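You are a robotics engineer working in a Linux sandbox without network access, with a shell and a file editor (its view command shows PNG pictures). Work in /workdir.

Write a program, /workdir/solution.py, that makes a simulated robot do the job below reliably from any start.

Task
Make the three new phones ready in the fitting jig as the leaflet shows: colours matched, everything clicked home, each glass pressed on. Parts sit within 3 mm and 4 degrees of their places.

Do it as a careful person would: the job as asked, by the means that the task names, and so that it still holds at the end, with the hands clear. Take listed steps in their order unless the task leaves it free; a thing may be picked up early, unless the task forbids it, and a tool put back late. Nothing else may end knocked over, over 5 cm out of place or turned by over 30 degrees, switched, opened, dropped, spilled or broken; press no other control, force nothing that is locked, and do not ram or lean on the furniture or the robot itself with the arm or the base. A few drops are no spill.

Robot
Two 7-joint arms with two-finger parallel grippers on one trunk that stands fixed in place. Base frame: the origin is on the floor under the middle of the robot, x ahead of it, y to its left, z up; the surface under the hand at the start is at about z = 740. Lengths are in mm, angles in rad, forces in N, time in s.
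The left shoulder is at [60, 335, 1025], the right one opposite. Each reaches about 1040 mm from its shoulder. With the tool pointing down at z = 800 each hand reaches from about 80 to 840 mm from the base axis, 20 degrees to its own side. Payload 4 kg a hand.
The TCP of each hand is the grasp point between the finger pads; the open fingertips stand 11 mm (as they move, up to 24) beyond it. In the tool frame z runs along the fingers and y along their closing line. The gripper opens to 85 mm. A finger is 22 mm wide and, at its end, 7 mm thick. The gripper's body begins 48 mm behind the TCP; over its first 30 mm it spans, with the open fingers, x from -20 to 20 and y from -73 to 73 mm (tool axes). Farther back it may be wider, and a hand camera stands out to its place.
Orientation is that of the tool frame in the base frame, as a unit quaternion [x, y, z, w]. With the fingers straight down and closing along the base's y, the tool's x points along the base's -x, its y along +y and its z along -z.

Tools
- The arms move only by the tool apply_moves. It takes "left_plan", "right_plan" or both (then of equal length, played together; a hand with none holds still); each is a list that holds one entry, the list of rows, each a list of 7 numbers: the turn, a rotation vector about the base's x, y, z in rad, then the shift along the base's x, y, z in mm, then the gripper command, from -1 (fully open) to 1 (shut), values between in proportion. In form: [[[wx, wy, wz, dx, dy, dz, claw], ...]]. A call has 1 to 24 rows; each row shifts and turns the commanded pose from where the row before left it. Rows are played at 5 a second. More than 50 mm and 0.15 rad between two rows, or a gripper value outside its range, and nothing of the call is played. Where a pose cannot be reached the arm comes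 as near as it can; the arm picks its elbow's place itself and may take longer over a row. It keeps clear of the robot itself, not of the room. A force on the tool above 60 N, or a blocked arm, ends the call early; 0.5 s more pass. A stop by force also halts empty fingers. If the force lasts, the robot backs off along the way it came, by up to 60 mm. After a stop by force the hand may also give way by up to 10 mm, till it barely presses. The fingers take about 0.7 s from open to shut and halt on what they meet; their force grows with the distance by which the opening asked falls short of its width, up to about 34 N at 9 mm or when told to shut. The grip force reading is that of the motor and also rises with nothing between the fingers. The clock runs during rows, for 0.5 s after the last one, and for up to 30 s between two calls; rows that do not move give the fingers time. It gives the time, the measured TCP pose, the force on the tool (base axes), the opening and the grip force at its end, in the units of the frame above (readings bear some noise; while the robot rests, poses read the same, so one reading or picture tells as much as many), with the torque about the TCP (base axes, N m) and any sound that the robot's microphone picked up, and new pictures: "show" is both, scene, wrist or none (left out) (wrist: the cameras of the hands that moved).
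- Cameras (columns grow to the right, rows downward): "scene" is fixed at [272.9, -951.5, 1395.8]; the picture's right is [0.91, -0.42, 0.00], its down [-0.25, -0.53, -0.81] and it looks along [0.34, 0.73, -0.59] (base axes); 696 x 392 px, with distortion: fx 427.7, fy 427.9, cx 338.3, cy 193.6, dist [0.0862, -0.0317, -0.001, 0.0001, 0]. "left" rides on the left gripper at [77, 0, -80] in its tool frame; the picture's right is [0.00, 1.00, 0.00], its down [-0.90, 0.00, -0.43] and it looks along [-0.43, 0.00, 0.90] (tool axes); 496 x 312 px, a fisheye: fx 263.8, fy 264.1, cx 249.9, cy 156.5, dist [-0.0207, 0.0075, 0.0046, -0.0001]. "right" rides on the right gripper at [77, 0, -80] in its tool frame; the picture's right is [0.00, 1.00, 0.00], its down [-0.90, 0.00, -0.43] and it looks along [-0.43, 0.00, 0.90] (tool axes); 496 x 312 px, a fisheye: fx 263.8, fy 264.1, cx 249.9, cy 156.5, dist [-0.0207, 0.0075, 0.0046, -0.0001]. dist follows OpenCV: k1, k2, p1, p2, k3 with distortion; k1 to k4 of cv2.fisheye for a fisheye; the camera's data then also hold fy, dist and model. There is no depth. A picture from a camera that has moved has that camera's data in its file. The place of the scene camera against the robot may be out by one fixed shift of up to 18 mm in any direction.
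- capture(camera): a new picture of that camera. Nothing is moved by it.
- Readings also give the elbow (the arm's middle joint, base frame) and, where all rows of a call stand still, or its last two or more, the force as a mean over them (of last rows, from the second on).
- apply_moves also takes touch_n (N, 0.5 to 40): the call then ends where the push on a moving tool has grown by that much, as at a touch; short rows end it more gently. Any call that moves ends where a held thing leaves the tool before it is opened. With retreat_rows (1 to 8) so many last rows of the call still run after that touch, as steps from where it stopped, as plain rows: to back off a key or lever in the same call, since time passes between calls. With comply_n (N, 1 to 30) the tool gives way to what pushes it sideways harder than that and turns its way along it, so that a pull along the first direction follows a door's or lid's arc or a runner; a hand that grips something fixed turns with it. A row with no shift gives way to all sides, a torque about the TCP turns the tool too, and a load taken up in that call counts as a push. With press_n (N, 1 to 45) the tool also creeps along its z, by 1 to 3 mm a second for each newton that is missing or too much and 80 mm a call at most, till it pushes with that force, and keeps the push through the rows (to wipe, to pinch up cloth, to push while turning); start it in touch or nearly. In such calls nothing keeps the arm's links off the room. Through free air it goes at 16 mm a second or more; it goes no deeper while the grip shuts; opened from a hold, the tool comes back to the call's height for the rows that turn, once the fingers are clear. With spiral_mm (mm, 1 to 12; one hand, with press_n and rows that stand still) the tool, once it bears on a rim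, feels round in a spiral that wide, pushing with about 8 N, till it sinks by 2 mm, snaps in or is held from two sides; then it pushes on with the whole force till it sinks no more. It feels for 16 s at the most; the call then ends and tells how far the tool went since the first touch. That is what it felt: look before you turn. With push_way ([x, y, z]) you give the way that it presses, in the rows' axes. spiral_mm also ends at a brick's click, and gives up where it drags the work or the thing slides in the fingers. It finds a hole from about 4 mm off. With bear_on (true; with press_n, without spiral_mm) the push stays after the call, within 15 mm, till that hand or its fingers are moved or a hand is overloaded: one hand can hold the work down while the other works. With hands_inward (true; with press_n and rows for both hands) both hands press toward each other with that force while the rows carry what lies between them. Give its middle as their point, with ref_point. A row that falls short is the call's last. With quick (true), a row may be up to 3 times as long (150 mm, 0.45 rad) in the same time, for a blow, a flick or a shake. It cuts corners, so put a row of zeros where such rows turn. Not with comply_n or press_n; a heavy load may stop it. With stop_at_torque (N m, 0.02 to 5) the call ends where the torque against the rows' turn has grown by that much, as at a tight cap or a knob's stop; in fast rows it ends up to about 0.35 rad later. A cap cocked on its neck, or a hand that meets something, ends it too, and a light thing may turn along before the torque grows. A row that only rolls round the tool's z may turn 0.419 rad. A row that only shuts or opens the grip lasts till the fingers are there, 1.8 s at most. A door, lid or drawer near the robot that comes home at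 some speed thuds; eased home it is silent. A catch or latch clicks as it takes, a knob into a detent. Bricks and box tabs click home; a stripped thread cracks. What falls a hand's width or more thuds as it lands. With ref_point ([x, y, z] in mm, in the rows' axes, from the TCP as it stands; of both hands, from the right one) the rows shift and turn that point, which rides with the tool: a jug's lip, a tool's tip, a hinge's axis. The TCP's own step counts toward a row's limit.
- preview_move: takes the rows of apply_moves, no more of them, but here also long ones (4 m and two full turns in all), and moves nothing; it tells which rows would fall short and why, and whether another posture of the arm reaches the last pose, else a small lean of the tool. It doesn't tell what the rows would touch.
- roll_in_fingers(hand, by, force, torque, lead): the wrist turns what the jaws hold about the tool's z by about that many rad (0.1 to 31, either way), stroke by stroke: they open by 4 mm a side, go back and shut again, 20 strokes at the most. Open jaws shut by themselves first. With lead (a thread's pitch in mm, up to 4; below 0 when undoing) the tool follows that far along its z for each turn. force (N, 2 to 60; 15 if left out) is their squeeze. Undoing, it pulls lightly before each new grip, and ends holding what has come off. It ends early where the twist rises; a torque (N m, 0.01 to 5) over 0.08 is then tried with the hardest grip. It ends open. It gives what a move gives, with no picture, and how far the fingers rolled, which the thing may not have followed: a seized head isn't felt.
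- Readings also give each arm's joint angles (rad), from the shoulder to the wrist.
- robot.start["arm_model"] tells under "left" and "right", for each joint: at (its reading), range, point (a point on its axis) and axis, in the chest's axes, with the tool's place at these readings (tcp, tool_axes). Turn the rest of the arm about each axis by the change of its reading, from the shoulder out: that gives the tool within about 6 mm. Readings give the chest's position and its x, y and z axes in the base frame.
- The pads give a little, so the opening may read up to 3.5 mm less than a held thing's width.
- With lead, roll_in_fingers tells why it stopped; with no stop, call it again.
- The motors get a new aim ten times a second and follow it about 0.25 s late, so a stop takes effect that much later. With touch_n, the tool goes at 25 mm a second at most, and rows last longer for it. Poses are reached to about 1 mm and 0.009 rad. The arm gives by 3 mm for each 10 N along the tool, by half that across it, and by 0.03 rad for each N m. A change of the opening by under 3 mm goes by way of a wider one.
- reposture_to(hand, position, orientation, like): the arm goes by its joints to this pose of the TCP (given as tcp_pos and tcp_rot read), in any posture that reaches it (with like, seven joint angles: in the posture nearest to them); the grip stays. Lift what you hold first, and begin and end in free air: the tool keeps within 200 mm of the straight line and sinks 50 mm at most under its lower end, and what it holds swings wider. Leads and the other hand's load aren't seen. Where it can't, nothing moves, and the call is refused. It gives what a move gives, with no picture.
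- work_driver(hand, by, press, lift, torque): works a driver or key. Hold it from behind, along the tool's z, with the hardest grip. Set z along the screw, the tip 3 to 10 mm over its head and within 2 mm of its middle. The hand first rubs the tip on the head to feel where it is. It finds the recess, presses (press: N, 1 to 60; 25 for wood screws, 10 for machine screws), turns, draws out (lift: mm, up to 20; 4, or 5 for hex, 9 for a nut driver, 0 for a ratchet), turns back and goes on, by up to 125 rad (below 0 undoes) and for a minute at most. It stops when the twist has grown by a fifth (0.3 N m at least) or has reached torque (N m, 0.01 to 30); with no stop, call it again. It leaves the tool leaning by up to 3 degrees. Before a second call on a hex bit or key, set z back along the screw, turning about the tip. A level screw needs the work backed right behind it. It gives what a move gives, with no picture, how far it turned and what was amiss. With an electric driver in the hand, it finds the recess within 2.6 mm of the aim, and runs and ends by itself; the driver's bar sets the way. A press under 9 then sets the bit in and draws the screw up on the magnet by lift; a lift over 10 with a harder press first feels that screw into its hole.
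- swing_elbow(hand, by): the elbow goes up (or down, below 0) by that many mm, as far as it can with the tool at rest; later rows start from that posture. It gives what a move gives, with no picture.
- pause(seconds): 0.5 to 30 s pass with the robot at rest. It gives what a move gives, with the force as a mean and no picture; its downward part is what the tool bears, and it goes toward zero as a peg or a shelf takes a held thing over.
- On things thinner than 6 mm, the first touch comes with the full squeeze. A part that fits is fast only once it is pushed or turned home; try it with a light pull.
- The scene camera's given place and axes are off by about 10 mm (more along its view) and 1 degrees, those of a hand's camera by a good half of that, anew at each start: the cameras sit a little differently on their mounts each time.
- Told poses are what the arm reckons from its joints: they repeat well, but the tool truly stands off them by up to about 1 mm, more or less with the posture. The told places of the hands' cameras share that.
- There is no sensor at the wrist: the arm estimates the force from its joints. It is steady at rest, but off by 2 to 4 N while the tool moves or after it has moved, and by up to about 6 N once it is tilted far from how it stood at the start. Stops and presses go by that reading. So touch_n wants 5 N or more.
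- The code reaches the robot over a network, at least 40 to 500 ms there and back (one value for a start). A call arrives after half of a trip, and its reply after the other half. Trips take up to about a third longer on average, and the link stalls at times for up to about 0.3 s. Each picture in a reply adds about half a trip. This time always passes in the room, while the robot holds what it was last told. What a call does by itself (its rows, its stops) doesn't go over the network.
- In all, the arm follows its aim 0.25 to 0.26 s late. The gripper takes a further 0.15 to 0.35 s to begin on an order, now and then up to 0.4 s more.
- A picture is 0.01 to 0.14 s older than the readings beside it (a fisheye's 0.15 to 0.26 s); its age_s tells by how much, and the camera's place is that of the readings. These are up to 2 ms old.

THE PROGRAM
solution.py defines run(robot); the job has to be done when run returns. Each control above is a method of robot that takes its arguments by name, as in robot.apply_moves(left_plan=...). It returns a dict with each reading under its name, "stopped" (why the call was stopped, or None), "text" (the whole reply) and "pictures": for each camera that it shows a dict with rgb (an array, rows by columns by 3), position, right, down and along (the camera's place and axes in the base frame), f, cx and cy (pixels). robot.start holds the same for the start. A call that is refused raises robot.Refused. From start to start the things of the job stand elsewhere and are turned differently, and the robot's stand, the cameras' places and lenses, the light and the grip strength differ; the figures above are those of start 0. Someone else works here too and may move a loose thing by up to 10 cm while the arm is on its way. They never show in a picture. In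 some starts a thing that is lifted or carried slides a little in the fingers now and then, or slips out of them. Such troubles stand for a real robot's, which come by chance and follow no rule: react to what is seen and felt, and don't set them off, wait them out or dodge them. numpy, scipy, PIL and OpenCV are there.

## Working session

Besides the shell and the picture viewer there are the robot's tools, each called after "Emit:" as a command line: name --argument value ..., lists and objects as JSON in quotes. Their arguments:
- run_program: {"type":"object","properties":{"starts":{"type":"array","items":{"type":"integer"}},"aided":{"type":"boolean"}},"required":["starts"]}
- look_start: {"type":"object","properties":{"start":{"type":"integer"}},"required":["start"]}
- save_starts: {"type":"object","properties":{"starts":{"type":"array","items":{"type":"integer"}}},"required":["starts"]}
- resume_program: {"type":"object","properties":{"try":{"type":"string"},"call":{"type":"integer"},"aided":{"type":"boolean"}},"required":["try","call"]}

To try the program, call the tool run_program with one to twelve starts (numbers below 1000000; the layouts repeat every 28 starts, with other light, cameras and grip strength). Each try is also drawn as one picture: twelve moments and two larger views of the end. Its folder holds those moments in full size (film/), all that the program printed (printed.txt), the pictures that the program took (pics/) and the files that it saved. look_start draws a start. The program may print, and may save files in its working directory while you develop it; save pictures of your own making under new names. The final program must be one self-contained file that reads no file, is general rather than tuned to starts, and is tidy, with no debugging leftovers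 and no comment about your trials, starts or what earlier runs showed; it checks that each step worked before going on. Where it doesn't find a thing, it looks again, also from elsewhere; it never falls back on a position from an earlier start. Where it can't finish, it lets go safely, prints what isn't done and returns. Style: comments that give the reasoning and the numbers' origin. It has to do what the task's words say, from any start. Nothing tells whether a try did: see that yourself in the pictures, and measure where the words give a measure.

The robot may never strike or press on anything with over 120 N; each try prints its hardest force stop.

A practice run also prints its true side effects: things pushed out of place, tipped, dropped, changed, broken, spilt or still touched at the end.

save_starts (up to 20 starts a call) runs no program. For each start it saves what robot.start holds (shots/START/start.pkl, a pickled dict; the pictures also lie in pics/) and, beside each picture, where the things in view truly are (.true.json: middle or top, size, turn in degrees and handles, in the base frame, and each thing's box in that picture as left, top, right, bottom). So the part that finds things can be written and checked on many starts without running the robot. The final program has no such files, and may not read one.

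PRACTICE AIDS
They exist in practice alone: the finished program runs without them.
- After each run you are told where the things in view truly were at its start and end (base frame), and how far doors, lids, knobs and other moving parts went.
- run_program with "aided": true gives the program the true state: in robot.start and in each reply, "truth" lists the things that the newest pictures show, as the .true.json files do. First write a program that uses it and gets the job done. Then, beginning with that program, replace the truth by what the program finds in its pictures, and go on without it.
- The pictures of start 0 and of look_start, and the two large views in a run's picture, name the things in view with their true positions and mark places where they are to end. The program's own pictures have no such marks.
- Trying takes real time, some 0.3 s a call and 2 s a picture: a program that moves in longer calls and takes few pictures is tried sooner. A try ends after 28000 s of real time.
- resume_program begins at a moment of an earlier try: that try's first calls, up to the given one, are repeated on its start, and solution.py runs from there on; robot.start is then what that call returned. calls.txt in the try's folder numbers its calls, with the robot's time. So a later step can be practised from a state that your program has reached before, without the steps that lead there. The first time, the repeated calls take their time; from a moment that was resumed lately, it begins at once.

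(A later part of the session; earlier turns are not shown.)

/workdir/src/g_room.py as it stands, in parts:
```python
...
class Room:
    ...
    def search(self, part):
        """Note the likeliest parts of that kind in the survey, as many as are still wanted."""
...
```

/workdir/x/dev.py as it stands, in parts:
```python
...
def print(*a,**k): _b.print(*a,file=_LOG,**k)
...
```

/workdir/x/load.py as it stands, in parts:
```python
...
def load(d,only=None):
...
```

```bash
cd /workdir && for s in 130 129 131 123 126; do echo "=== $s"; grep -v "stops so far" runs/028_start$s/log.txt | grep -E "Setback|Not done|out of reach|CRASH" | cut -c1-150 | sed -E 's/t [0-9.]+ \[[^]]*\]//' | sort | uniq -c | sort -rn | head -20; done; grep -v "stops so far" runs/028_start130/log.txt | grep -E "^==" | cut -c1-60 | tr '\n' ';'
```

```text
=== 130
      7 Setback: the fingers missed the pink strap's button.
      4 Setback: the fingers met something over the pink strap's button.
      3 Setback: the pin of the pink strap's button found no hole.
      3 Setback while letting go: the left hand fell short of its goal (stopped in row 5 (left hand): the arm was blocked (hand on something outside); the com
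      2 Setback: the pink strap's button has slipped out.
      2 Setback: the pink strap's button had to be set upright first.
      2 Setback: the pink strap's button did not click home.
      2 Setback: the pin of the green strap's button found no hole.
      2 Setback: the left hand was stopped as it rose (stopped in row 2 (left hand): the held thing left the tool; the commanded pose is now the measured one)
      2 Setback: the left hand fell short of its goal (stopped in row 5 (left hand): the arm was blocked (hand on something outside); the commanded pose is no
      2 Setback: the left hand fell short of its goal (None).
      2 Setback while letting go: the left hand fell short of its goal (stopped in row 5 (left hand): the held thing left the tool; the commanded pose is now 
      1 Setback: the right hand was stopped as it rose (stopped in row 1 (right hand): the held thing left the tool; the commanded pose is now the measured on
      1 Setback: the left hand was stopped as it rose (stopped in row 1 (left hand): the held thing left the tool; the commanded pose is now the measured one)
      1 Setback: the left hand fell short of its goal (stopped in row 7 (left hand): the held thing left the tool; the commanded pose is now the measured one)
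      1 Setback: the left hand fell short of its goal (stopped in row 5 (left hand): the held thing left the tool; the commanded pose is now the measured one)
      1 Setback: the left hand fell short of its goal (stopped in row 1 (left hand): the held thing left the tool; the commanded pose is now the measured one)
      1 Setback: the green strap's button has slipped out.
      1 Setback: the fingers missed the pink strap.
      1 Setback: the fingers met something over the blue strap's button.
=== 129
      2 Setback: the pin of the blue strap's button found no hole.
      2 Setback: the fingers missed the blue strap's button.
      1 Setback: the right hand was stopped as it rose (stopped in row 2 (right hand): the held thing left the tool; the commanded pose is now the measured on
      1 Setback: the right hand fell short of its goal (stopped in row 7 (right hand): the held thing left the tool; the commanded pose is now the measured on
      1 Setback: the left hand fell short of its goal (None).
      1 Setback: the blue strap's button had to be set upright first.
=== 131
=== 123
=== 126
== park blue t=84.1 pic 24;== park blue t=137.3 pic 28;== park pink t=247.3 pic 39;== park pink t=546.1 pic 64;== park pink t=583.5 pic 68;== park pink t=610.8 pic 72;== park pink t=654.3 pic 76;== park pink t=707.4 pic 83;== park pink t=741.4 pic 87;== park pink t=771.6 pic 91;== park green t=843.0 pic 99;== park green t=891.7 pic 103;== park green t=1071.8 pic 111;== park green t=1343.7 pic 127;== park green t=1507.5 pic 131;== park green t=1664.9 pic 139;== park green t=1823.6 pic 147;== pink case -> pink t=1923.8 pic 158;== blue case -> blue t=1959.3 pic 163;== blue case -> blue t=2002.5 pic 166;== green case -> green t=2040.8 pic 171;== phone -> pink t=2071.2 pic 176;== phone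 -> pink t=2091.9 pic 179;== phone -> blue t=2131.9 pic 184;== phone -> green t=2166.3 pic 189;== bumper -> pink t=2202.5 pic 194;== bumper -> blue t=2236.0 pic 199;== bumper -> green t=2264.3 pic 204;== glass -> pink t=2302.3 pic 209;== glass -> blue t=2357.1 pic 214;== glass -> green t=2408.9 pic 219;== pin pink t=2454.5 pic 224;== park pink t=2462.5 pic 227;== pin pink t=2489.5 pic 231;== park pink t=2501.1 pic 234;== pin pink t=2582.3 pic 245;== park pink t=2595.9 pic 248;== pin pink t=2674.9 pic 256;== park pink t=2687.9 pic 259;== pin pink t=2860.0 pic 263;== park pink t=2873.9 pic 266;== pin pink t=3113.3 pic 289;== park pink t=3125.3 pic 292;== pin pink t=3279.9 pic 296;== pin pink t=3342.5 pic 303;== park pink t=3348.4 pic 306;== pin pink t=3445.5 pic 314;== pin pink t=3468.9 pic 318;== park pink t=3485.4 pic 324;== pin blue t=3637.4 pic 328;== pin green t=3688.0 pic 335;== pin pink t=3780.4 pic 345;== pin pink t=3844.1 pic 352;== park pink t=3850.1 pic 355;== pin pink t=3878.1 pic 359;== pin pink t=3911.4 pic 363;== park pink t=3928.9 pic 366;== pin pink t=4090.3 pic 381;== pin pink t=4117.7 pic 385;== park pink t=4129.8 pic 388;== pin pink t=4157.7 pic 392;== park pink t=4171.8 pic 395;== pin pink t=4364.1 pic 414;== park pink t=4374.8 pic 417;== pin pink t=4576.8 pic 437;== park pink t=4589.4 pic 440;== pin pink t=4654.1 pic 447;
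```

```bash
cd /workdir && python3 - <<'EOF'
import pickle,glob,numpy as np
np.set_printoptions(precision=2,suppress=True,linewidth=200)
for f in sorted(glob.glob('/workdir/shots/*/start.pkl'),key=lambda f:int(f.split('/')[-2])):
    s=pickle.load(open(f,'rb'))
    print(f.split('/')[-2],np.array(s['left_tcp_pos']).round(),np.array(s['left_joint angles']),np.array(s['right_tcp_pos']).round(),np.array(s['right_joint angles']))
EOF
head -12 runs/028_start118/calls.txt; grep -v "stops so far" runs/028_start112/log.txt | sed -n 8,14p | cut -c1-200
```

```text
0 [ 505.  201. 1006.] [-0.07  0.46 -0.54  1.47  0.24  1.28  2.65] [ 518. -165.  994.] [-0.11  0.58 -0.78  1.4   0.41  1.32  2.46]
1 [ 485.  310. 1000.] [-0.68  0.57 -1.15  1.6   0.53  1.32  2.59] [ 504. -204. 1006.] [-0.28  0.55 -0.9   1.47  0.43  1.33  2.48]
2 [ 490.  234. 1048.] [-0.24  0.4  -0.69  1.44  0.26  1.39  2.69] [ 532. -111.  999.] [ 0.11  0.61 -0.59  1.27  0.33  1.36  2.46]
3 [ 459.  427. 1030.] [ 0.4   0.33  0.87  1.62 -0.26  1.31 -2.63] [ 375.  -36. 1013.] [ 0.64  0.33 -0.14  1.57  0.05  1.24  2.35]
4 [ 510.  363. 1068.] [ 0.62  0.5   1.16  1.4  -0.45  1.53 -2.64] [ 520. -158. 1025.] [-0.06  0.55 -0.71  1.32  0.35  1.4   2.5 ]
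5 [ 536.  326. 1005.] [-0.48  0.56 -0.81  1.42  0.41  1.34  2.79] [ 520. -156. 1009.] [-0.06  0.56 -0.72  1.36  0.36  1.35  2.49]
6 [520. 349. 996.] [ 0.43  0.46  0.72  1.53 -0.31  1.27 -2.81] [ 452.  -88. 1077.] [ 0.34  0.38 -0.32  1.31  0.12  1.47  2.48]
7 [ 479.  258. 1035.] [-0.52  0.49 -1.08  1.52  0.44  1.39  2.56] [ 523. -146. 1001.] [-0.03  0.58 -0.71  1.35  0.37  1.34  2.47]
8 [510. 364. 991.] [ 0.4   0.44  0.7   1.57 -0.29  1.24 -2.78] [ 451.  -93. 1064.] [ 0.25  0.39 -0.45  1.35  0.17  1.44  2.45]
9 [522. 346. 987.] [-0.71  0.73 -1.25  1.5   0.7   1.42  2.57] [535. -92. 998.] [ 0.18  0.62 -0.53  1.22  0.31  1.37  2.45]
10 [ 485.  246. 1039.] [-0.11  0.35 -0.43  1.5   0.15  1.33  2.81] [ 487. -242. 1027.] [-0.46  0.52 -1.06  1.51  0.46  1.38  2.52]
11 [ 490.  237. 1024.] [-0.13  0.38 -0.49  1.51  0.18  1.3   2.76] [ 511. -184. 1044.] [-0.18  0.53 -0.85  1.33  0.39  1.45  2.5 ]
12 [517. 355. 986.] [-0.77  0.84 -1.43  1.52  0.83  1.5   2.48] [ 519. -160.  982.] [-0.09  0.59 -0.75  1.42  0.41  1.29  2.45]
13 [ 520.  317. 1016.] [-0.58  0.58 -1.03  1.45  0.5   1.39  2.67] [ 453.  -76. 1080.] [ 0.38  0.4  -0.3   1.27  0.12  1.49  2.47]
14 [ 500.  407. 1021.] [ 0.56  0.54  1.2   1.53 -0.51  1.41 -2.48] [ 452.  -86. 1064.] [ 0.35  0.38 -0.31  1.34  0.11  1.43  2.49]
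15 [545. 309. 986.] [ 0.67  0.64  1.09  1.47 -0.57  1.38 -2.69] [ 504. -203.  978.] [-0.25  0.56 -0.84  1.52  0.43  1.25  2.48]
16 [ 495.  225. 1061.] [-0.14  0.39 -0.56  1.39  0.2   1.42  2.72] [ 495. -226.  990.] [-0.41  0.59 -1.06  1.55  0.53  1.31  2.42]
17 [ 475.  265. 1049.] [-0.54  0.46 -1.07  1.5   0.41  1.42  2.59] [ 449. -102. 1032.] [ 0.17  0.41 -0.54  1.45  0.21  1.34  2.42]
18 [ 490.  362. 1045.] [ 0.67  0.45  1.14  1.52 -0.41  1.43 -2.65] [ 522. -152.  991.] [ 0.01  0.56 -0.6   1.38  0.32  1.3   2.52]
19 [ 520.  327. 1004.] [-0.62  0.61 -1.06  1.48  0.53  1.36  2.67] [ 445. -116. 1081.] [ 0.13  0.36 -0.55  1.36  0.18  1.47  2.47]
1 2.0 s apply_moves
2 3.9 s apply_moves
3 4.0 s capture
4 6.1 s apply_moves
5 6.2 s capture
6 7.8 s apply_moves
7 7.9 s capture
8 10.7 s apply_moves
9 10.9 s capture
10 13.6 s apply_moves
11 13.7 s capture
12 16.5 s apply_moves
== park blue t=170.6 pic 31
   p31 button score 0.60 near [ 577. -293.] [ 577.1 -292.6  748.8] y-97.2 t48.1| true-est [-0.2  0.2  0.3] yaw 254 tilt 53
   plan right pick 33 put 14 goal [ 694.2 -114.9  757. ] y0.0 t0.0
   took w13.6
   hole at [-0.2 -1.3  0.3]
   release [ 694.  -116.2  757.3] y-0.1 t0.2 F [-2.4, -1.3, 1.8] w13.6->56.0 joints 0
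      >> r t 234.1 [700.5 -84.8 822.6] ['right hand out of reach, approached as far as the arm can: row 1 (row 1: joint 7 at its end (1 is at the shoulder); short by 3.0 mm and 0.122 rad)']
```

```bash
cd /workdir && grep -v "stops so far" runs/028_start130/log.txt | awk '/== park blue t=84/,/== pink case/' | cut -c1-215 | sed -E 's/ \(1 is at the shoulder\)//; s/the commanded pose is now the measured one//; s/near \[[^]]*\]//' | head -170
```

```text
== park blue t=84.1 pic 24
   p24 button score 0.47  [772.  115.5 748. ] y169.7 t71.7| true-est [-0.8  0.6 -0.1] yaw -36 tilt 90
   plan left pick 14 put 57 goal [743.9 -37.9 758.6] y90.0 t17.2
Setback: the fingers met something over the blue strap's button.
== park blue t=137.3 pic 28
   p28 button score 0.56  [765.5 113.4 747.9] y-112.7 t85.1| true-est [ 0.3  0.6 -0.7] yaw -22 tilt 90
   no plan
   plan left pick 11 put 8 goal [440. -40. 747.] y90.0 t90.0
   took w14.0
   release [439.9 -41.2 747.5] y90.3 t90.1 F [2.0, 0.5, 1.4] w13.6->28.0 joints 0
   p32 button score 0.66  [441.3 -39.5 748.5] y89.7 t94.5| true-est [ 0.8 -0.4 -1.7] yaw 179 tilt 90
   plan right pick 27 put 59 goal [744.6 -33.4 757.9] y-0.0 t8.0
   took w14.0
      >> r t 220.6 [745.  -50.4 776. ] ['TOUCH']
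      >> r t 227.1 [744.8 -48.6 776. ] ['TOUCH']
   hole at [ 0.9 -2.1 -0.1]
   release [745.6 -35.4 757.8] y-0.1 t8.0 F [-2.7, 0.5, 2.2] w14.0->28.0 joints 0
   p36 button score 0.67  [739.8 -34.2 757.1] y29.9 t6.5| true-est [-0.  -0.  -0.1] yaw 17 tilt 0
== park pink t=247.3 pic 39
   p41 find True pink case [603.4 190.2 740. ] y0.7 t0.0 | true-est [ 0.1 -1.2 -0.5] yaw 1 tilt 0
   p39 button score 0.42  [544.   68.2 746. ] y90.1 t7.0| true-est [ 11.9 104.5   5.9] yaw -48 tilt 52
   p42 button score 0.45  [545.1 101.4 747.6] y-49.7 t69.4| true-est [10.7 68.8  2.5] yaw -48 tilt 52
   no plan
   no plan
   cord plan left [589.2 107.  777.9] y-60.0 t180.0
      >> l t 289.7 [589.9 107.3 775.4] ['TOUCH']
   release [440.   59.6 747.1] y119.9 t0.3 F [0.6, 1.9, -1.5] w3.6->26.0 joints 0
   p46 button score 0.65  [408.9 108.9 747.9] y-99.4 t92.8| true-est [ 1.  -0.7 -1.1] yaw -16 tilt 90
   p49 button score 0.60  [409.7 109.3 747.6] y-126.5 t83.9| true-est [ 0.1 -1.1 -0.3] yaw -16 tilt 90
   plan left pick 16 put 59 goal [745.1  50.3 757.9] y-164.9 t8.0
   took w12.8
      >> l t 351.1 [730.3  51.  785.6] ['TOUCH']
      >> l t 357.2 [731.8  50.5 785.4] ['TOUCH']
      >> l t 363.5 [727.8  50.7 785.6] ['TOUCH']
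      >> l t 369.8 [730.   49.1 785.7] ['TOUCH']
      >> l t 376.0 [729.9  52.1 785.6] ['TOUCH']
      >> l t 382.4 [733.6  49.9 785.4] ['TOUCH']
      >> l t 388.6 [726.8  50.3 785.9] ['TOUCH']
      >> l t 394.7 [732.   52.5 785.6] ['TOUCH']
      >> l t 400.8 [732.1  48.9 785.8] ['TOUCH']
      >> l t 407.2 [728.4  52.5 785.6] ['TOUCH']
      >> l t 413.8 [728.4  48.6 785.6] ['TOUCH']
      >> l t 421.3 [736.   50.2 779. ] ['TOUCH']
   hole at [ 6.1 -0.4  3.6]
   release [751.2  50.  761.4] y-164.9 t8.1 F [0.1, 0.7, 2.3] w12.4->56.0 joints 0
   p53 button score 0.45  [763.3  45.3 748.2] y-167.7 t71.3| true-est [-0.9  0.2 -0.2] yaw 154 tilt 90
   no plan
   no plan
   cord plan right [752.8  -5.  777.9] y-120.0 t165.7
      >> r t 460.4 [754.2  -4.2 776.1] ['TOUCH']
   release [439.9  60.1 746.2] y60.1 t0.7 F [-0.8, 1.4, 0.7] w3.2->26.0 joints 0
   p57 button score 0.51  [474.8  99.6 747.5] y-131.2 t91.6| true-est [ 0.4 -0.7 -0.6] yaw -45 tilt 90
   p60 button score 0.56  [474.8  99.6 747.4] y-126.1 t91.5| true-est [ 0.4 -0.6 -0.5] yaw -45 tilt 90
   plan left pick 16 put 57 goal [743.5  47.1 758.6] y105.7 t17.2
   took w13.2
      >> l t 530.4 [743.7  63.  781.7] ['TOUCH']
      >> l t 537.0 [742.5  61.3 781.6] ['TOUCH']
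      >> l t 543.4 [742.7  65.7 781.2] ['TOUCH']
Setback: the pink strap's button has slipped out.
   release [743.3  49.3 766.7] y105.2 t17.2 F [1.1, 2.6, 1.4] w0.0->28.0 joints 0
== park pink t=546.1 pic 64
   p64 button score 0.41  [754.2  44.3 751.4] y-169.3 t96.9| true-est [ 0.7 -1.3 -1.7] yaw 86 tilt 98
   no plan
   no plan
   cord plan left [692.   66.2 777.9] y-90.0 t180.0
      >> l t 569.6 [691.9  65.9 775.8] ['TOUCH']
Setback: the left hand fell short of its goal (stopped in row 5 (left hand): the arm was blocked (hand on something outside); ).
Setback while letting go: the left hand fell short of its goal (stopped in row 5 (left hand): the arm was blocked (hand on something outside); ).
Setback while letting go: the left hand fell short of its goal (stopped in row 5 (left hand): the arm was blocked (hand on something outside); ).
Setback while letting go: the left hand fell short of its goal (stopped in row 5 (left hand): the arm was blocked (hand on something outside); ).
== park pink t=583.5 pic 68
   p68 button score 0.43  [753.8  44.8 752. ] y-166.9 t62.4| true-est [ 5.8  2.6 -1.7] yaw 77 tilt 101
   plan left pick 30 put 57 goal [746.8  50.3 758.6] y-133.7 t17.2
Setback: the fingers missed the pink strap's button.
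   release [763.6  39.9 752.6] y159.8 t30.1 F [2.5, 1.4, 0.4] w0.0->26.0 joints 0
== park pink t=610.8 pic 72
   p72 button score 0.50  [764.9  29.2 747.9] y155.3 t98.6| true-est [-0.1 -1.2 -1.3] yaw 39 tilt 90
   no plan
   no plan
   cord plan left [697.9  66.9 777.9] y-150.0 t180.0
Setback: the left hand fell short of its goal (stopped in row 5 (left hand): the arm was blocked (hand on something outside); ).
   release [439.7  59.7 750.7] y17.1 t28.6 F [-0.2, 0.6, -0.5] w3.2->26.0 joints 0
== park pink t=654.3 pic 76
   p76 button score 0.56  [504.8  70.5 747.5] y-110.9 t95.5| true-est [ 0.5 -0.1 -0.7] yaw 156 tilt 90
   p79 button score 0.60  [505.   71.1 747.5] y-137.8 t92.9| true-est [ 0.3 -0.9 -0.7] yaw 156 tilt 90
   plan right pick 18 put 57 goal [746.5  52.4 758.6] y-135.0 t17.2
   took w12.8
Setback: the pink strap's button has slipped out.
   release [747.2  53.1 765.4] y-134.6 t16.8 F [-1.6, -0.9, -2.9] w0.0->28.0 joints 0
== park pink t=707.4 pic 83
   p83 button score 0.36  [756.9  68.6 751.4] y151.2 t52.4| true-est [ 6.4 -0.8 -2.5] yaw -86 tilt 90
   plan left pick 29 put 59 goal [744.6  49.2 757.9] y135.0 t8.0
Setback: the left hand was stopped as it rose (stopped in row 2 (left hand): the held thing left the tool; ).
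   release [756.9  68.8 766.2] y150.7 t52.7 F [1.7, 1.9, -0.5] w0.0->28.0 joints 0
== park pink t=741.4 pic 87
   p87 button score 0.46  [758.9  56.2 751.2] y157.5 t61.4| true-est [ 4.7 -4.5 -2.8] yaw 263 tilt 90
   plan left pick 19 put 57 goal [746.8  50.3 758.6] y-164.3 t17.2
Setback: the fingers missed the pink strap's button.
== park pink t=771.6 pic 91
   p91 button score 0.43  [757.1  47.6 747.9] y144.9 t87.0| true-est [-0.2 -0.2 -0.7] yaw 231 tilt 90
   no plan
   no plan
   cord plan left [748.  117.2 767.9] y-60.0 t165.7
   release [440.2  59.9 753.6] y120.1 t0.2 F [0.8, 1.6, -1.2] w3.2->26.0 joints 0
   p95 button score 0.56  [431.6  59.7 750.8] y-87.8 t86.6| true-est [ 0.3  0.  -3.6] yaw 15 tilt 90
   plan left pick 19 put 57 goal [745.8  52.6 758.6] y-135.0 t17.2
Setback: the fingers met something over the pink strap's button.
== park green t=843.0 pic 99
   p101 find True green case [580.4 285.9 740. ] y8.1 t0.0 | true-est [ 0.1 -1.  -0.5] yaw 8 tilt 0
   p99 button score 0.45  [653.1 251.2 747.2] y-88.4 t86.0| true-est [-0.1 -0.4 -0. ] yaw 178 tilt 90
   plan left pick 11 put 57 goal [ 747.5 -119.7  758.6] y-31.1 t17.2
Setback: the left hand was stopped as it rose (stopped in row 1 (left hand): the held thing left the tool; ).
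   release [ 440.7 -120.1  747.8] y107.5 t71.7 F [0.8, 1.1, 1.4] w14.8->28.0 joints 0
== park green t=891.7 pic 103
   p103 button score 0.50  [ 439.2 -125.5  748. ] y99.5 t94.0| true-est [-0.2 -0.4 -1.2] yaw -3 tilt 90
   no plan
   plan right pick 3 put 2 goal [ 440. -120.  747.] y90.0 t90.0
   took w13.2
   release [ 439.9 -119.5  748.9] y90.2 t90.0 F [0.9, 1.8, -0.6] w13.2->28.0 joints 0
   p107 button score 0.51  [ 440.5 -121.   748. ] y-137.7 t94.0| true-est [-0.5 -0.2 -1.2] yaw 2 tilt 90
   plan left pick 19 put 57 goal [ 747.5 -119.7  758.6] y-180.0 t17.2
   took w12.8
Setback: the green strap's button has slipped out.
   release [ 744.2 -122.1  764.4] y-180.0 t16.9 F [0.2, 0.8, 2.9] w5.6->21.0 joints 0
== park green t=1071.8 pic 111
   p111 button score 0.41  [ 757.  -124.2  757.3] y-112.5 t91.1| true-est [ 0.8 -0.  -0.4] yaw 154 tilt 93
   no plan
   plan right pick 5 put 8 goal [ 440. -120.  747.] y90.0 t90.0
   took w13.6
   release [ 441.  -120.4  749.4] y90.2 t90.2 F [1.7, 0.0, -0.7] w13.6->28.0 joints 0
   p115 button score 0.50  [ 440.5 -122.9  747. ] y98.1 t94.2| true-est [-0.5 -0.3 -0.2] yaw 3 tilt 90
   no plan
   plan right pick 4 put 3 goal [ 440. -120.  747.] y90.0 t90.0
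   took w13.6
   release [ 441.1 -120.   747.2] y89.9 t90.1 F [1.7, 0.5, 1.2] w13.6->28.0 joints 0
   p119 button score 0.54  [ 442.2 -116.6  747.1] y95.2 t93.6| true-est [-0.2 -0.1 -0.3] yaw -3 tilt 90
   no plan
   plan right pick 4 put 4 goal [ 440. -120.  747.] y90.0 t90.0
   took w13.6
   release [ 440.5 -120.1  748.1] y91.8 t90.5 F [-0.2, 1.8, 1.7] w13.6->28.0 joints 0
   p123 button score 0.52  [ 440.5 -122.3  747. ] y100.1 t92.9| true-est [-0.5  0.1 -0.2] yaw 186 tilt 90
   plan left pick 18 put 57 goal [ 744.3 -122.9  758.6] y121.1 t17.2
   took w14.0
Setback: the pin of the green strap's button found no hole.
   release [ 440.4 -119.8  751.3] y61.2 t71.6 F [0.4, 3.4, -0.2] w13.6->28.0 joints 0
== park green t=1343.7 pic 127
   p127 button score 0.53  [ 435.6 -121.   747.3] y102.0 t91.4| true-est [ 0.5 -0.4 -0.4] yaw 188 tilt 90
   plan left pick 16 put 57 goal [ 744.3 -122.9  758.6] y121.1 t17.2
   took w13.2
Setback: the pin of the green strap's button found no hole.
   release [ 440.1 -120.   749.5] y40.6 t71.6 F [1.6, 1.8, 1.3] w13.6->28.0 joints 0
== park green t=1507.5 pic 131
   p131 button score 0.50  [ 437.1 -121.1  747.4] y60.6 t89.6| true-est [ 0.2 -0.5 -0.3] yaw -28 tilt 90
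   plan right pick 15 put 57 goal [ 747.3 -122.2  758.6] y166.1 t17.2
   took w13.6
   hole at [-2.5 -0.4  2.9]
   release [ 744.8 -122.6  761.6] y166.0 t17.0 F [2.4, -2.5, -0.8] w14.0->56.0 joints 0
   p135 button score 0.40  [ 753.8 -132.   756.8] y-144.6 t90.3| true-est [-0.  -0.4  0.2] yaw 123 tilt 91
   no plan
   plan right pick 13 put 15 goal [ 440. -120.  747.] y90.0 t90.0
Setback: the right hand was stopped as it rose (stopped in row 1 (right hand): the held thing left the tool; ).
   release [ 439.6 -119.9  746.7] y89.9 t90.1 F [1.5, 0.1, 3.0] w14.4->28.0 joints 0
== park green t=1664.9 pic 139
   p139 button score 0.51  [ 440.  -123.1  747. ] y100.7 t93.6| true-est [-0.  -0.1 -0.2] yaw 4 tilt 90
   no plan
   plan right pick 4 put 3 goal [ 440. -120.  747.] y90.0 t90.0
   took w14.0
   release [ 440.8 -119.3  748.4] y89.6 t90.0 F [2.3, 1.7, -1.3] w14.0->28.0 joints 0
   p143 button score 0.47  [ 442.  -120.6  747.5] y125.0 t90.6| true-est [ 0.5 -0.  -0.5] yaw 31 tilt 90
   plan left pick 16 put 57 goal [ 747.5 -119.7  758.6] y-164.3 t17.2
```

```bash
cd /workdir && cat > x/putstat.py <<'EOF'
import sys,re,glob
rows=[]
for d in sys.argv[1:]:
    try: L=[l.rstrip() for l in open(d+'/log.txt') if 'stops so far' not in l]
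    except: continue
    last=None
    for i,l in enumerate(L):
        if 'button score' in l: last=l
        m=re.search(r'plan (\w+) pick (\d+) put (\d+) goal \[([^\]]*)\] y(\S+) t(\S+)',l)
        if not m or not last: continue
        g=[float(x) for x in m[4].split()]
        if g[0]<600: continue
        st=re.search(r'\] y(\S+) t([\d.]+)\| true-est \[([^\]]*)\] yaw (\S+) tilt (\S+)',last) or re.search(r'\] y(\S+) t([\d.]+)()()()',last)
        if float(st[2])<60: continue
        out=[];w='';touch=0
        for k in L[i+1:i+40]:
            if 'took w' in k: w=k.split()[-1]
            if 'TOUCH' in k: touch+=1
            if 'hole at' in k: out.append(k.strip())
            if 'Setback' in k: out.append(k[9:60]); break
            if 'button score' in k:
                t=re.search(r't([\d.]+)(\||$)',k); out.append('-> tilt '+(t[1] if t else '?')); break
        rows.append((float(m[6]),abs(float(m[5])),f"{d[5:]:14s} from y{st[1]:>6s} t{st[2]:>5s} {m[1][0]} pick {m[2]:>2s} put {m[3]} goal {g[0]:.0f},{g[1]:4.0f} y{m[5]:>6s} t{m[6]:>4s} {w} touch {touch} {out}"))
for r in sorted(rows): print(r[2])
EOF
python3 x/putstat.py runs/02[0-8]_* | cut -c1-190
```

```text
028_start130   from y -83.2 t 83.0 l pick 30 put 48 goal 695,  97 y  45.1 t 3.4  touch 0 ["the fingers missed the pink strap's button."]
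028_start130   from y  89.7 t 94.5 r pick 27 put 59 goal 745, -33 y  -0.0 t 8.0 w14.0 touch 2 ['hole at [ 0.9 -2.1 -0.1]', '-> tilt 6.5']
021_start57    from y 115.5 t 83.6 r pick 16 put 59 goal 745, -67 y   0.3 t 8.0  touch 0 ['the left hand fell short of its goal (stopped in ro']
026_start101   from y 114.0 t 85.2 r pick 25 put 51 goal 696,-152 y   0.3 t 8.0  touch 0 ["the fingers met something over the green strap's bu"]
021_start74    from y -84.8 t 83.0 l pick 15 put 59 goal 747,-120 y -30.2 t 8.0 w13.6 touch 0 ['hole at [-0.1 -0.3  0.9]', '-> tilt 4.5']
026_start101   from y  92.1 t 87.1 r pick 20 put 59 goal 647,-153 y  45.3 t 8.0 w12.9 touch 1 ['hole at [ 2.1  0.3 -1. ]', '-> tilt 87.4']
026_start101   from y 172.5 t 83.1 l pick 16 put 62 goal 647,-154 y  74.8 t 8.0  touch 0 ['-> tilt 82.6']
026_start101   from y  47.1 t 90.0 r pick 30 put 51 goal 695,-149 y -74.9 t 8.0  touch 0 ["the fingers missed the green strap's button."]
026_start101   from y -98.9 t 77.4 r pick 10 put 59 goal 695,-149 y -74.9 t 8.0 w13.6 touch 0 ['hole at [-0.1  0.7  2.4]', '-> tilt 29.5']
028_start130   from y -26.3 t 89.6 l pick 22 put 59 goal 744,  49 y  74.9 t 8.0 w13.6 touch 0 ["the pin of the pink strap's button found no hole."]
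026_start101   from y 164.1 t 86.9 r pick 19 put 59 goal 695,-149 y -90.0 t 8.0  touch 0 ['-> tilt 87.8']
026_start101   from y 169.7 t 80.3 r pick 35 put 36 goal 695,-149 y -90.0 t 8.0 w13.9 touch 0 ["the green strap's button has slipped out."]
028_start129   from y-164.1 t 81.3 r pick 14 put 59 goal 695, -65 y -90.0 t 8.0 w14.0 touch 5 ['hole at [0.2 3.  0.9]', '-> tilt 10.3']
028_start130   from y 110.9 t 89.2 l pick 29 put 51 goal 744,  49 y  90.0 t 8.0 w13.6 touch 0 ['hole at [ 2.1 -0.1  2.1]', '-> tilt 37.3']
028_start130   from y 164.8 t 84.4 l pick 24 put 51 goal 744,  49 y  90.0 t 8.0 w14.0 touch 0 ["the pin of the pink strap's button found no hole."]
021_start73    from y-158.2 t 83.9 l pick 16 put 59 goal 696, -66 y 104.8 t 8.0 w14.1 touch 1 ['hole at [0.4 0.  2.3]', '-> tilt 84.9']
021_start57    from y-178.2 t 85.5 r pick 18 put 59 goal 744, -64 y-105.1 t 8.0  touch 0 ["the fingers missed the blue strap's button."]
028_start130   from y-117.7 t 86.5 l pick 19 put 59 goal 744,  49 y 105.1 t 8.0 w14.0 touch 0 ['hole at [1.7 0.8 0. ]', '-> tilt 73.1']
028_start130   from y-135.4 t 89.4 r pick 22 put 59 goal 744,  52 y-105.1 t 8.0  touch 0 ["the fingers met something over the pink strap's but"]
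028_start130   from y -82.3 t 91.3 l pick 24 put 59 goal 745,  49 y 119.9 t 8.0 w14.8 touch 0 ['hole at [ 0.3 -0.7 -0.6]', '-> tilt 67.6']
028_start130   from y-126.5 t 83.9 l pick 16 put 59 goal 745,  50 y-164.9 t 8.0 w12.8 touch 12 ['hole at [ 6.1 -0.4  3.6]', '-> tilt 71.3']
021_start57    from y 121.5 t 87.7 l pick 13 put 57 goal 695, -56 y   0.0 t17.2  touch 0 ['-> tilt 83.6']
021_start57    from y 132.7 t 85.6 l pick 11 put 57 goal 744, -68 y   0.0 t17.2  touch 0 ['the left hand fell short of its goal (stopped in ro']
021_start74    from y  81.8 t 92.0 r pick 17 put 57 goal 745, -33 y  -0.0 t17.2 w13.6 touch 3 ['hole at [-1.  -2.1  0.6]', '-> tilt 5.0']
021_start57    from y 133.9 t 85.6 l pick 11 put 57 goal 744, -68 y  14.4 t17.2  touch 0 ['the left hand fell short of its goal (stopped in ro']
021_start61    from y -90.8 t 94.3 l pick 19 put 57 goal 744,-104 y  14.4 t17.2 w13.7 touch 1 ['hole at [ 0.6 -0.1  2.9]', '-> tilt 52.7']
021_start74    from y -23.3 t 89.8 r pick 15 put 57 goal 744,  52 y -14.4 t17.2 w13.6 touch 0 ['hole at [ 0.2 -0.6  0.8]', '-> tilt 4.7']
021_start57    from y 131.9 t 85.3 l pick 10 put 58 goal 697, -55 y  16.1 t17.2  touch 0 ['-> tilt 85.6']
021_start57    from y 161.9 t 86.3 l pick 11 put 58 goal 697, -55 y  16.1 t17.2  touch 0 ['the left hand fell short of its goal (stopped in ro']
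026_start101   from y 102.0 t 82.6 r pick 30 put 34 goal 697,-153 y  16.1 t17.2  touch 0 ['-> tilt 87.5']
028_start129   from y  46.4 t 85.5 r pick 18 put 57 goal 697, -69 y  16.1 t17.2 w14.4 touch 1 ['hole at [0.4 0.3 2.4]', '-> tilt 93.1']
021_start57    from y 166.1 t 86.1 l pick 11 put 57 goal 744, -68 y  28.9 t17.2  touch 0 ['the left hand fell short of its goal (stopped in ro']
021_start59    from y-130.1 t 84.2 r pick  9 put 57 goal 694, 174 y -28.9 t17.2 w13.7 touch 1 ['hole at [0.2 0.1 2.1]', '-> tilt 1.9']
028_start130   from y-101.8 t 63.2 r pick 11 put 61 goal 743,-118 y -29.3 t17.2 w14.0 touch 0 ['hole at [ 0.5 -0.2  1.8]', '-> tilt 33.1']
028_start129   from y -42.8 t 93.4 r pick 26 put 50 goal 697, -69 y  30.6 t17.2 w13.7 touch 14 ['hole at [-3.1  5.   0.7]', '-> tilt 15.3']
028_start130   from y -82.7 t 94.5 r pick 19 put 57 goal 747,  50 y  31.1 t17.2 w13.6 touch 0 ['hole at [ 2.2 -0.6  0.6]', '-> tilt 55.0']
028_start130   from y -88.4 t 86.0 l pick 11 put 57 goal 748,-120 y -31.1 t17.2  touch 0 ['the left hand was stopped as it rose (stopped in ro']
028_start129   from y  49.5 t 90.3 r pick 15 put 57 goal 695, -64 y -43.7 t17.2 w14.0 touch 0 ['the right hand fell short of its goal (stopped in r']
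028_start129   from y -96.3 t 95.2 l pick 20 put 57 goal 695, -68 y  58.9 t17.2 w13.7 touch 17 ["the pin of the blue strap's button found no hole."]
021_start59    from y 100.9 t 93.0 r pick 18 put 57 goal 694,   4 y -74.3 t17.2 w13.7 touch 0 ['hole at [ 0.1 -0.2  1.2]', '-> tilt 49.1']
021_start59    from y 132.8 t 93.9 l pick 19 put 58 goal 644,  -6 y  74.3 t17.2 w13.7 touch 3 ['hole at [0.2 1.7 1. ]', '-> tilt 4.8']
021_start59    from y 163.4 t 89.4 r pick 14 put 57 goal 694,   4 y -74.3 t17.2 w13.7 touch 0 ['hole at [ 0.4 -1.1 -0.1]', '-> tilt 79.4']
021_start62    from y 176.9 t 91.8 r pick 17 put 57 goal 696,  73 y -74.3 t17.2 w13.7 touch 1 ['hole at [ 0.3 -1.4  0.3]', '-> tilt 17.5']
021_start73    from y-158.8 t 88.5 r pick 13 put 57 goal 695,-146 y -74.3 t17.2 w13.7 touch 7 ['hole at [-0.4 -3.2  0.5]', '-> tilt 25.7']
026_start101   from y 144.4 t 84.0 l pick  9 put 57 goal 646,-157 y  74.3 t17.2 w12.2 touch 0 ['the left hand fell short of its goal (stopped in ro']
026_start101   from y 145.7 t 86.6 r pick 12 put 58 goal 645,-150 y -74.3 t17.2  touch 0 ["the fingers met something over the green strap's bu"]
026_start101   from y-178.2 t 86.4 r pick 11 put 58 goal 645,-150 y -74.3 t17.2  touch 0 ["the fingers met something over the green strap's bu"]
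028_start129   from y 166.1 t 90.2 r pick 15 put 57 goal 695, -64 y -74.3 t17.2 w14.0 touch 1 ['hole at [-0.5  0.5  1.1]', '-> tilt 32.0']
028_start130   from y  99.9 t 87.5 l pick 13 put 57 goal 694,  94 y  74.3 t17.2 w14.0 touch 0 ['hole at [-0.7 -0.9  0.6]', '-> tilt 82.1']
028_start130   from y -92.1 t 89.1 r pick 14 put 57 goal 695, 100 y -74.3 t17.2 w13.6 touch 0 ['hole at [-0.3 -0.1 -1.2]', '-> tilt 136.2']
021_start57    from y 134.4 t 88.0 r pick 13 put 58 goal 698, -54 y  75.6 t17.2  touch 0 ['-> tilt 85.6']
021_start64    from y 128.3 t 93.9 l pick 19 put 57 goal 694, -17 y  90.0 t17.2 w14.1 touch 1 ['hole at [0.1 0.2 0.7]', '-> tilt 17.7']
028_start129   from y 131.7 t 92.6 l pick 18 put 57 goal 695, -68 y  90.0 t17.2 w13.7 touch 1 ['hole at [-0.3  0.3  3. ]', '-> tilt 77.5']
028_start130   from y 169.7 t 71.7 l pick 14 put 57 goal 744, -38 y  90.0 t17.2  touch 0 ["the fingers met something over the blue strap's but"]
026_start100   from y-141.0 t 85.2 r pick 10 put 57 goal 745,-198 y-103.9 t17.2 w14.0 touch 0 ['hole at [0.4 0.4 2.1]', '-> tilt 3.7']
021_start59    from y-127.6 t 94.4 r pick 19 put 57 goal 694,   4 y-105.7 t17.2 w14.1 touch 16 ['hole at [-1.8 -3.7  2.8]', '-> tilt 46.0']
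021_start73    from y -64.5 t 95.4 r pick 20 put 57 goal 695, -61 y-105.7 t17.2 w13.7 touch 7 ['hole at [ 0.8 -3.4  1.2]', '-> tilt 83.9']
021_start73    from y 112.0 t 94.1 l pick 19 put 57 goal 695, -68 y 105.7 t17.2 w13.7 touch 1 ['hole at [-0.2 -0.   1.3]', '-> tilt 87.7']
026_start101   from y 127.5 t 87.8 r pick 13 put 57 goal 695,-147 y-105.7 t17.2  touch 0 ["the fingers met something over the green strap's bu"]
026_start101   from y 128.8 t 87.5 r pick 20 put 49 goal 695,-147 y-105.7 t17.2  touch 0 ["the fingers met something over the green strap's bu"]
026_start101   from y 137.1 t 86.1 r pick 33 put 35 goal 695,-147 y-105.7 t17.2  touch 0 ["the fingers met something over the green strap's bu"]
028_start130   from y 139.2 t 95.2 l pick 20 put 57 goal 744,  47 y 105.7 t17.2 w14.8 touch 0 ['the left hand fell short of its goal (stopped in ro']
028_start130   from y 147.4 t 91.2 l pick 16 put 57 goal 744,  47 y 105.7 t17.2 w13.6 touch 0 ['hole at [ 0.5 -0.5  2.6]', '-> tilt 70.7']
028_start130   from y-126.1 t 91.5 l pick 16 put 57 goal 744,  47 y 105.7 t17.2 w13.2 touch 3 ["the pink strap's button has slipped out."]
028_start130   from y -86.3 t 86.9 r pick 12 put 57 goal 746,  52 y-119.3 t17.2  touch 0 ["the fingers met something over the pink strap's but"]
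028_start130   from y 100.1 t 92.9 l pick 18 put 57 goal 744,-123 y 121.1 t17.2 w14.0 touch 0 ["the pin of the green strap's button found no hole."]
028_start130   from y 102.0 t 91.4 l pick 16 put 57 goal 744,-123 y 121.1 t17.2 w13.2 touch 0 ["the pin of the green strap's button found no hole."]
028_start130   from y-166.9 t 62.4 l pick 30 put 57 goal 747,  50 y-133.7 t17.2  touch 0 ["the fingers missed the pink strap's button."]
028_start130   from y -87.8 t 86.6 l pick 19 put 57 goal 746,  53 y-135.0 t17.2  touch 0 ["the fingers met something over the pink strap's but"]
028_start130   from y-137.8 t 92.9 r pick 18 put 57 goal 746,  52 y-135.0 t17.2 w12.8 touch 0 ["the pink strap's button has slipped out."]
028_start130   from y-167.1 t 75.9 l pick 31 put 27 goal 746,  53 y-135.0 t17.2 w14.0 touch 0 ['hole at [-0.1  0.2 -0.4]', '-> tilt 54.9']
021_start60    from y  94.2 t 92.3 l pick 17 put 57 goal 744, -19 y 136.3 t17.2 w13.5 touch 1 ['hole at [-0.2  0.7 -0.7]', '-> tilt 14.9']
021_start59    from y -49.2 t 87.5 l pick 13 put 57 goal 696,  83 y-149.4 t17.2 w14.1 touch 1 ['hole at [ 0.3 -0.2  1.5]', '-> tilt 4.8']
021_start62    from y-168.2 t 90.1 l pick 15 put 57 goal 696,  68 y 150.7 t17.2 w14.1 touch 1 ['hole at [0.3 0.1 2. ]', '-> tilt 91.8']
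021_start57    from y -25.4 t 90.9 l pick 16 put 57 goal 747,-150 y 164.3 t17.2 w14.1 touch 0 ['hole at [-2.4  0.4  0.5]', '-> tilt 25.5']
028_start130   from y 125.0 t 90.6 l pick 16 put 57 goal 748,-120 y-164.3 t17.2 w13.6 touch 0 ['the left hand fell short of its goal (stopped in ro']
028_start130   from y 157.5 t 61.4 l pick 19 put 57 goal 747,  50 y-164.3 t17.2  touch 0 ["the fingers missed the pink strap's button."]
028_start130   from y 169.9 t 67.6 l pick 15 put 57 goal 747,  50 y-164.3 t17.2  touch 0 ['the left hand fell short of its goal (None).']
028_start130   from y 177.1 t 87.9 l pick 13 put 57 goal 747,  50 y 164.3 t17.2 w13.6 touch 0 ['hole at [ 1.8  0.5 -0.3]', '-> tilt 83.9']
028_start130   from y-139.4 t 88.5 r pick 36 put 34 goal 747,  50 y-164.3 t17.2  touch 0 ["the fingers met something over the pink strap's but"]
028_start130   from y-143.6 t 88.6 r pick 36 put 34 goal 747,  50 y 164.3 t17.2 w13.6 touch 0 ["the pin of the pink strap's button found no hole."]
028_start129   from y  88.0 t 77.5 r pick  3 put 57 goal 695, -64 y-165.6 t17.2 w14.0 touch 0 ['hole at [ 0.5  0.4 -1. ]', '-> tilt 82.4']
021_start72    from y-129.6 t 89.5 r pick 15 put 57 goal 745,-203 y 166.1 t17.2 w13.2 touch 1 ['hole at [ 1.5 -0.7  0. ]', '-> tilt 4.5']
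028_start129   from y 132.6 t 93.1 r pick 18 put 57 goal 697, -69 y 166.1 t17.2  touch 0 ['the right hand was stopped as it rose (stopped in r']
028_start130   from y  60.6 t 89.6 r pick 15 put 57 goal 747,-122 y 166.1 t17.2 w13.6 touch 0 ['hole at [-2.5 -0.4  2.9]', '-> tilt 90.3']
021_start57    from y-159.2 t 92.2 l pick 17 put 57 goal 747,-150 y-180.0 t17.2  touch 0 ["the green strap's button has moved."]
028_start130   from y-137.7 t 94.0 l pick 19 put 57 goal 748,-120 y-180.0 t17.2 w12.8 touch 0 ["the green strap's button has slipped out."]
028_start130   from y-166.1 t 62.7 l pick 11 put 57 goal 747,  50 y-180.0 t17.2  touch 0 ["the fingers missed the pink strap's button."]
```

```bash
cd /workdir && python3 - <<'EOF'
import pickle,glob,json,re,numpy as np
np.set_printoptions(precision=2,suppress=True,linewidth=200)
print('start tilts')
for d in sorted(glob.glob('/workdir/shots/*'),key=lambda f:int(f.split('/')[-1])):
    B={}
    for f in glob.glob(d+'/**/*.true.json',recursive=True):
        j=json.load(open(f)); j=j if isinstance(j,list) else j.get('things',j.get('truth',[]))
        for t in j:
            if t['name']=='strap button': B[tuple(np.round(t['centre']))]=t
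    print(d.split('/')[-1],[(t.get('tilt'),round(t['centre'][2])) for t in B.values()])
print(list(B.values())[:1])
for d in sorted(glob.glob('runs/0[12]*_*')):
    try: L=[l.rstrip() for l in open(d+'/log.txt') if 'stops so far' not in l]
    except: continue
    for i,l in enumerate(L):
        m=re.search(r'release \[([^\]]*)\] y(\S+) t(\S+)',l)
        if m and float(m[1].split()[0])<520 and 15<float(m[3])<80:
            nxt=next((k for k in L[i+1:i+6] if 'button score' in k),'')
            prev=next((k for k in L[i-1:i-6:-1] if 'plan' in k or 'Setback' in k),'')
            print(d[5:],prev.strip()[:40],'| rel y',m[2],'t',m[3],'z',m[1].split()[2],'->',re.sub(r'.*near \[[^]]*\]','',nxt)[:100])
EOF
```

```text
start tilts
0 [(53, 749), (53, 747), (9, 755)]
1 [(7, 750), (53, 747), (10, 750)]
2 [(1, 750), (6, 750), (12, 750)]
3 [(2, 750), (90, 747), (16, 750)]
4 [(5, 752), (52, 748), (1, 756)]
5 [(0, 751), (1, 750), (90, 747)]
6 [(53, 747), (12, 750), (1, 750)]
7 [(0, 750), (17, 754), (1, 750)]
8 [(8, 750), (53, 747), (0, 750)]
9 [(1, 750), (1, 750), (0, 750)]
10 [(1, 750), (17, 750), (52, 749)]
11 [(9, 750), (7, 751), (1, 750)]
12 [(1, 750), (10, 750), (1, 750)]
13 [(1, 750), (1, 750), (0, 750)]
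14 [(2, 750), (6, 754), (0, 750)]
15 [(5, 750), (6, 750), (1, 752)]
16 [(0, 750), (51, 748), (90, 747)]
17 [(0, 750), (52, 749), (17, 755)]
18 [(52, 749), (90, 747)]
19 [(51, 749), (12, 750), (2, 752)]
[{'name': 'strap button', 'centre': [639.0, 238.0, 749.0], 'size': [14.0, 14.0, 20.0], 'yaw': 72.0, 'tilt': 51, 'foot_top_z': [737.0, 761.0], 'box': [182, 174, 196, 185]}]
016_start29 plan right pick 8 put 24 goal [440.  -60 | rel y 38.2 t 42.9 z 752.4 ->  [437.9 -60.6 750.1] y89.1 t51.0| true-est [-0.2 -0.3 -1.3] yaw 69 tilt 52
016_start36 plan left pick 3 put 20 goal [420.   60. | rel y 0.0 t 63.0 z 748.4 ->  [414.5  67.4 746.4] y-95.7 t90.0| true-est [-0.5  0.3  0.6] yaw 176 tilt 90
016_start36 plan left pick 8 put 19 goal [420.   60. | rel y 30.5 t 63.0 z 749.6 ->  [423.3  62.1 746.6] y101.8 t87.1| true-est [5.7 0.1 0.6] yaw 2 tilt 90
016_start36 plan left pick 5 put 19 goal [420.   60. | rel y -30.2 t 62.8 z 750.2 ->  [416.8  65.8 747.9] y-105.1 t88.4| true-est [ 0.1  0.6 -0.8] yaw 171 tilt 90
016_start36 plan left pick 6 put 19 goal [420.   60. | rel y 52.0 t 63.2 z 750.9 ->  [417.8  52.9 747.1] y71.0 t87.7| true-est [4.9 3.5 0. ] yaw 26 tilt 90
016_start36 plan left pick 13 put 31 goal [420.   60 | rel y 179.9 t 42.9 z 751.5 ->  [425.2  40.9 747.1] y-120.3 t171.6| true-est [-1.   0.7 -0.1] yaw 82 tilt 176
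021_start59 Setback: the pin of the green strap's bu | rel y 146.7 t 28.6 z 754.4 ->  [410.5   8.2 748.4] y-127.6 t94.4| true-est [ 0.7 -1.3 -1.6] yaw -20 tilt 90
021_start59 plan right pick 10 put 8 goal [420.    0 | rel y 0.0 t 51.4 z 750.4 ->  [784.5  86.  747.6] y-123.5 t83.6| true-est [ 0.  -0.6 -0.3] yaw -34 tilt 90
021_start60 Setback: the pin of the green strap's bu | rel y 45.0 t 28.6 z 752.8 ->  [418.2 -91.  749.9] y65.2 t53.8| true-est [-0.   0.5 -0.1] yaw 91 tilt 51
021_start64 Setback: the pin of the blue strap's but | rel y 0.5 t 28.8 z 755. ->  [406.1 -18.4 747.6] y136.5 t93.3| true-est [-0.1 -0.5 -0.8] yaw -3 tilt 90
028_start129 Setback: the pin of the blue strap's but | rel y -61.7 t 71.8 z 749.5 ->  [494.8 -50.6 753.8] y-59.9 t54.2| true-est [147.1  96.4  11. ] yaw 14 tilt 0
028_start129 Setback: the pin of the blue strap's but | rel y 45.0 t 28.3 z 753.3 ->  [413.8 -54.6 747.3] y158.9 t96.2| true-est [-1.   1.6 -0.6] yaw -40 tilt 90
028_start130 Setback: the left hand fell short of its | rel y 17.1 t 28.6 z 750.7 ->  [504.8  70.5 747.5] y-110.9 t95.5| true-est [ 0.5 -0.1 -0.7] yaw 156 tilt 90
028_start130 Setback: the left hand was stopped as it | rel y 107.5 t 71.7 z 747.8 ->  [ 439.2 -125.5  748. ] y99.5 t94.0| true-est [-0.2 -0.4 -1.2] yaw -3 tilt 90
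028_start130 Setback: the pin of the green strap's bu | rel y 61.2 t 71.6 z 751.3 ->  [ 435.6 -121.   747.3] y102.0 t91.4| true-est [ 0.5 -0.4 -0.4] yaw 188 tilt 90
028_start130 Setback: the pin of the green strap's bu | rel y 40.6 t 71.6 z 749.5 ->  [ 437.1 -121.1  747.4] y60.6 t89.6| true-est [ 0.2 -0.5 -0.3] yaw -28 tilt 90
028_start130 Setback: the pin of the pink strap's but | rel y -23.3 t 51.8 z 750.6 ->  [439.8  55.9 747.7] y-85.0 t94.2| true-est [ 0.2  0.2 -0.9] yaw -1 tilt 90
028_start130 Setback: the pin of the pink strap's but | rel y -0.6 t 51.6 z 750.3 ->  [437.1  59.9 749.4] y-92.1 t89.1| true-est [ 5.9 -0.8 -2.4] yaw 4 tilt 90
028_start130 Setback: the pin of the pink strap's but | rel y -40.3 t 71.7 z 751.4 ->  [738.5 -33.3 758.5] y30.1 t5.8| true-est [ 0.3 -0.6 -1.6] yaw 20 tilt 0
```

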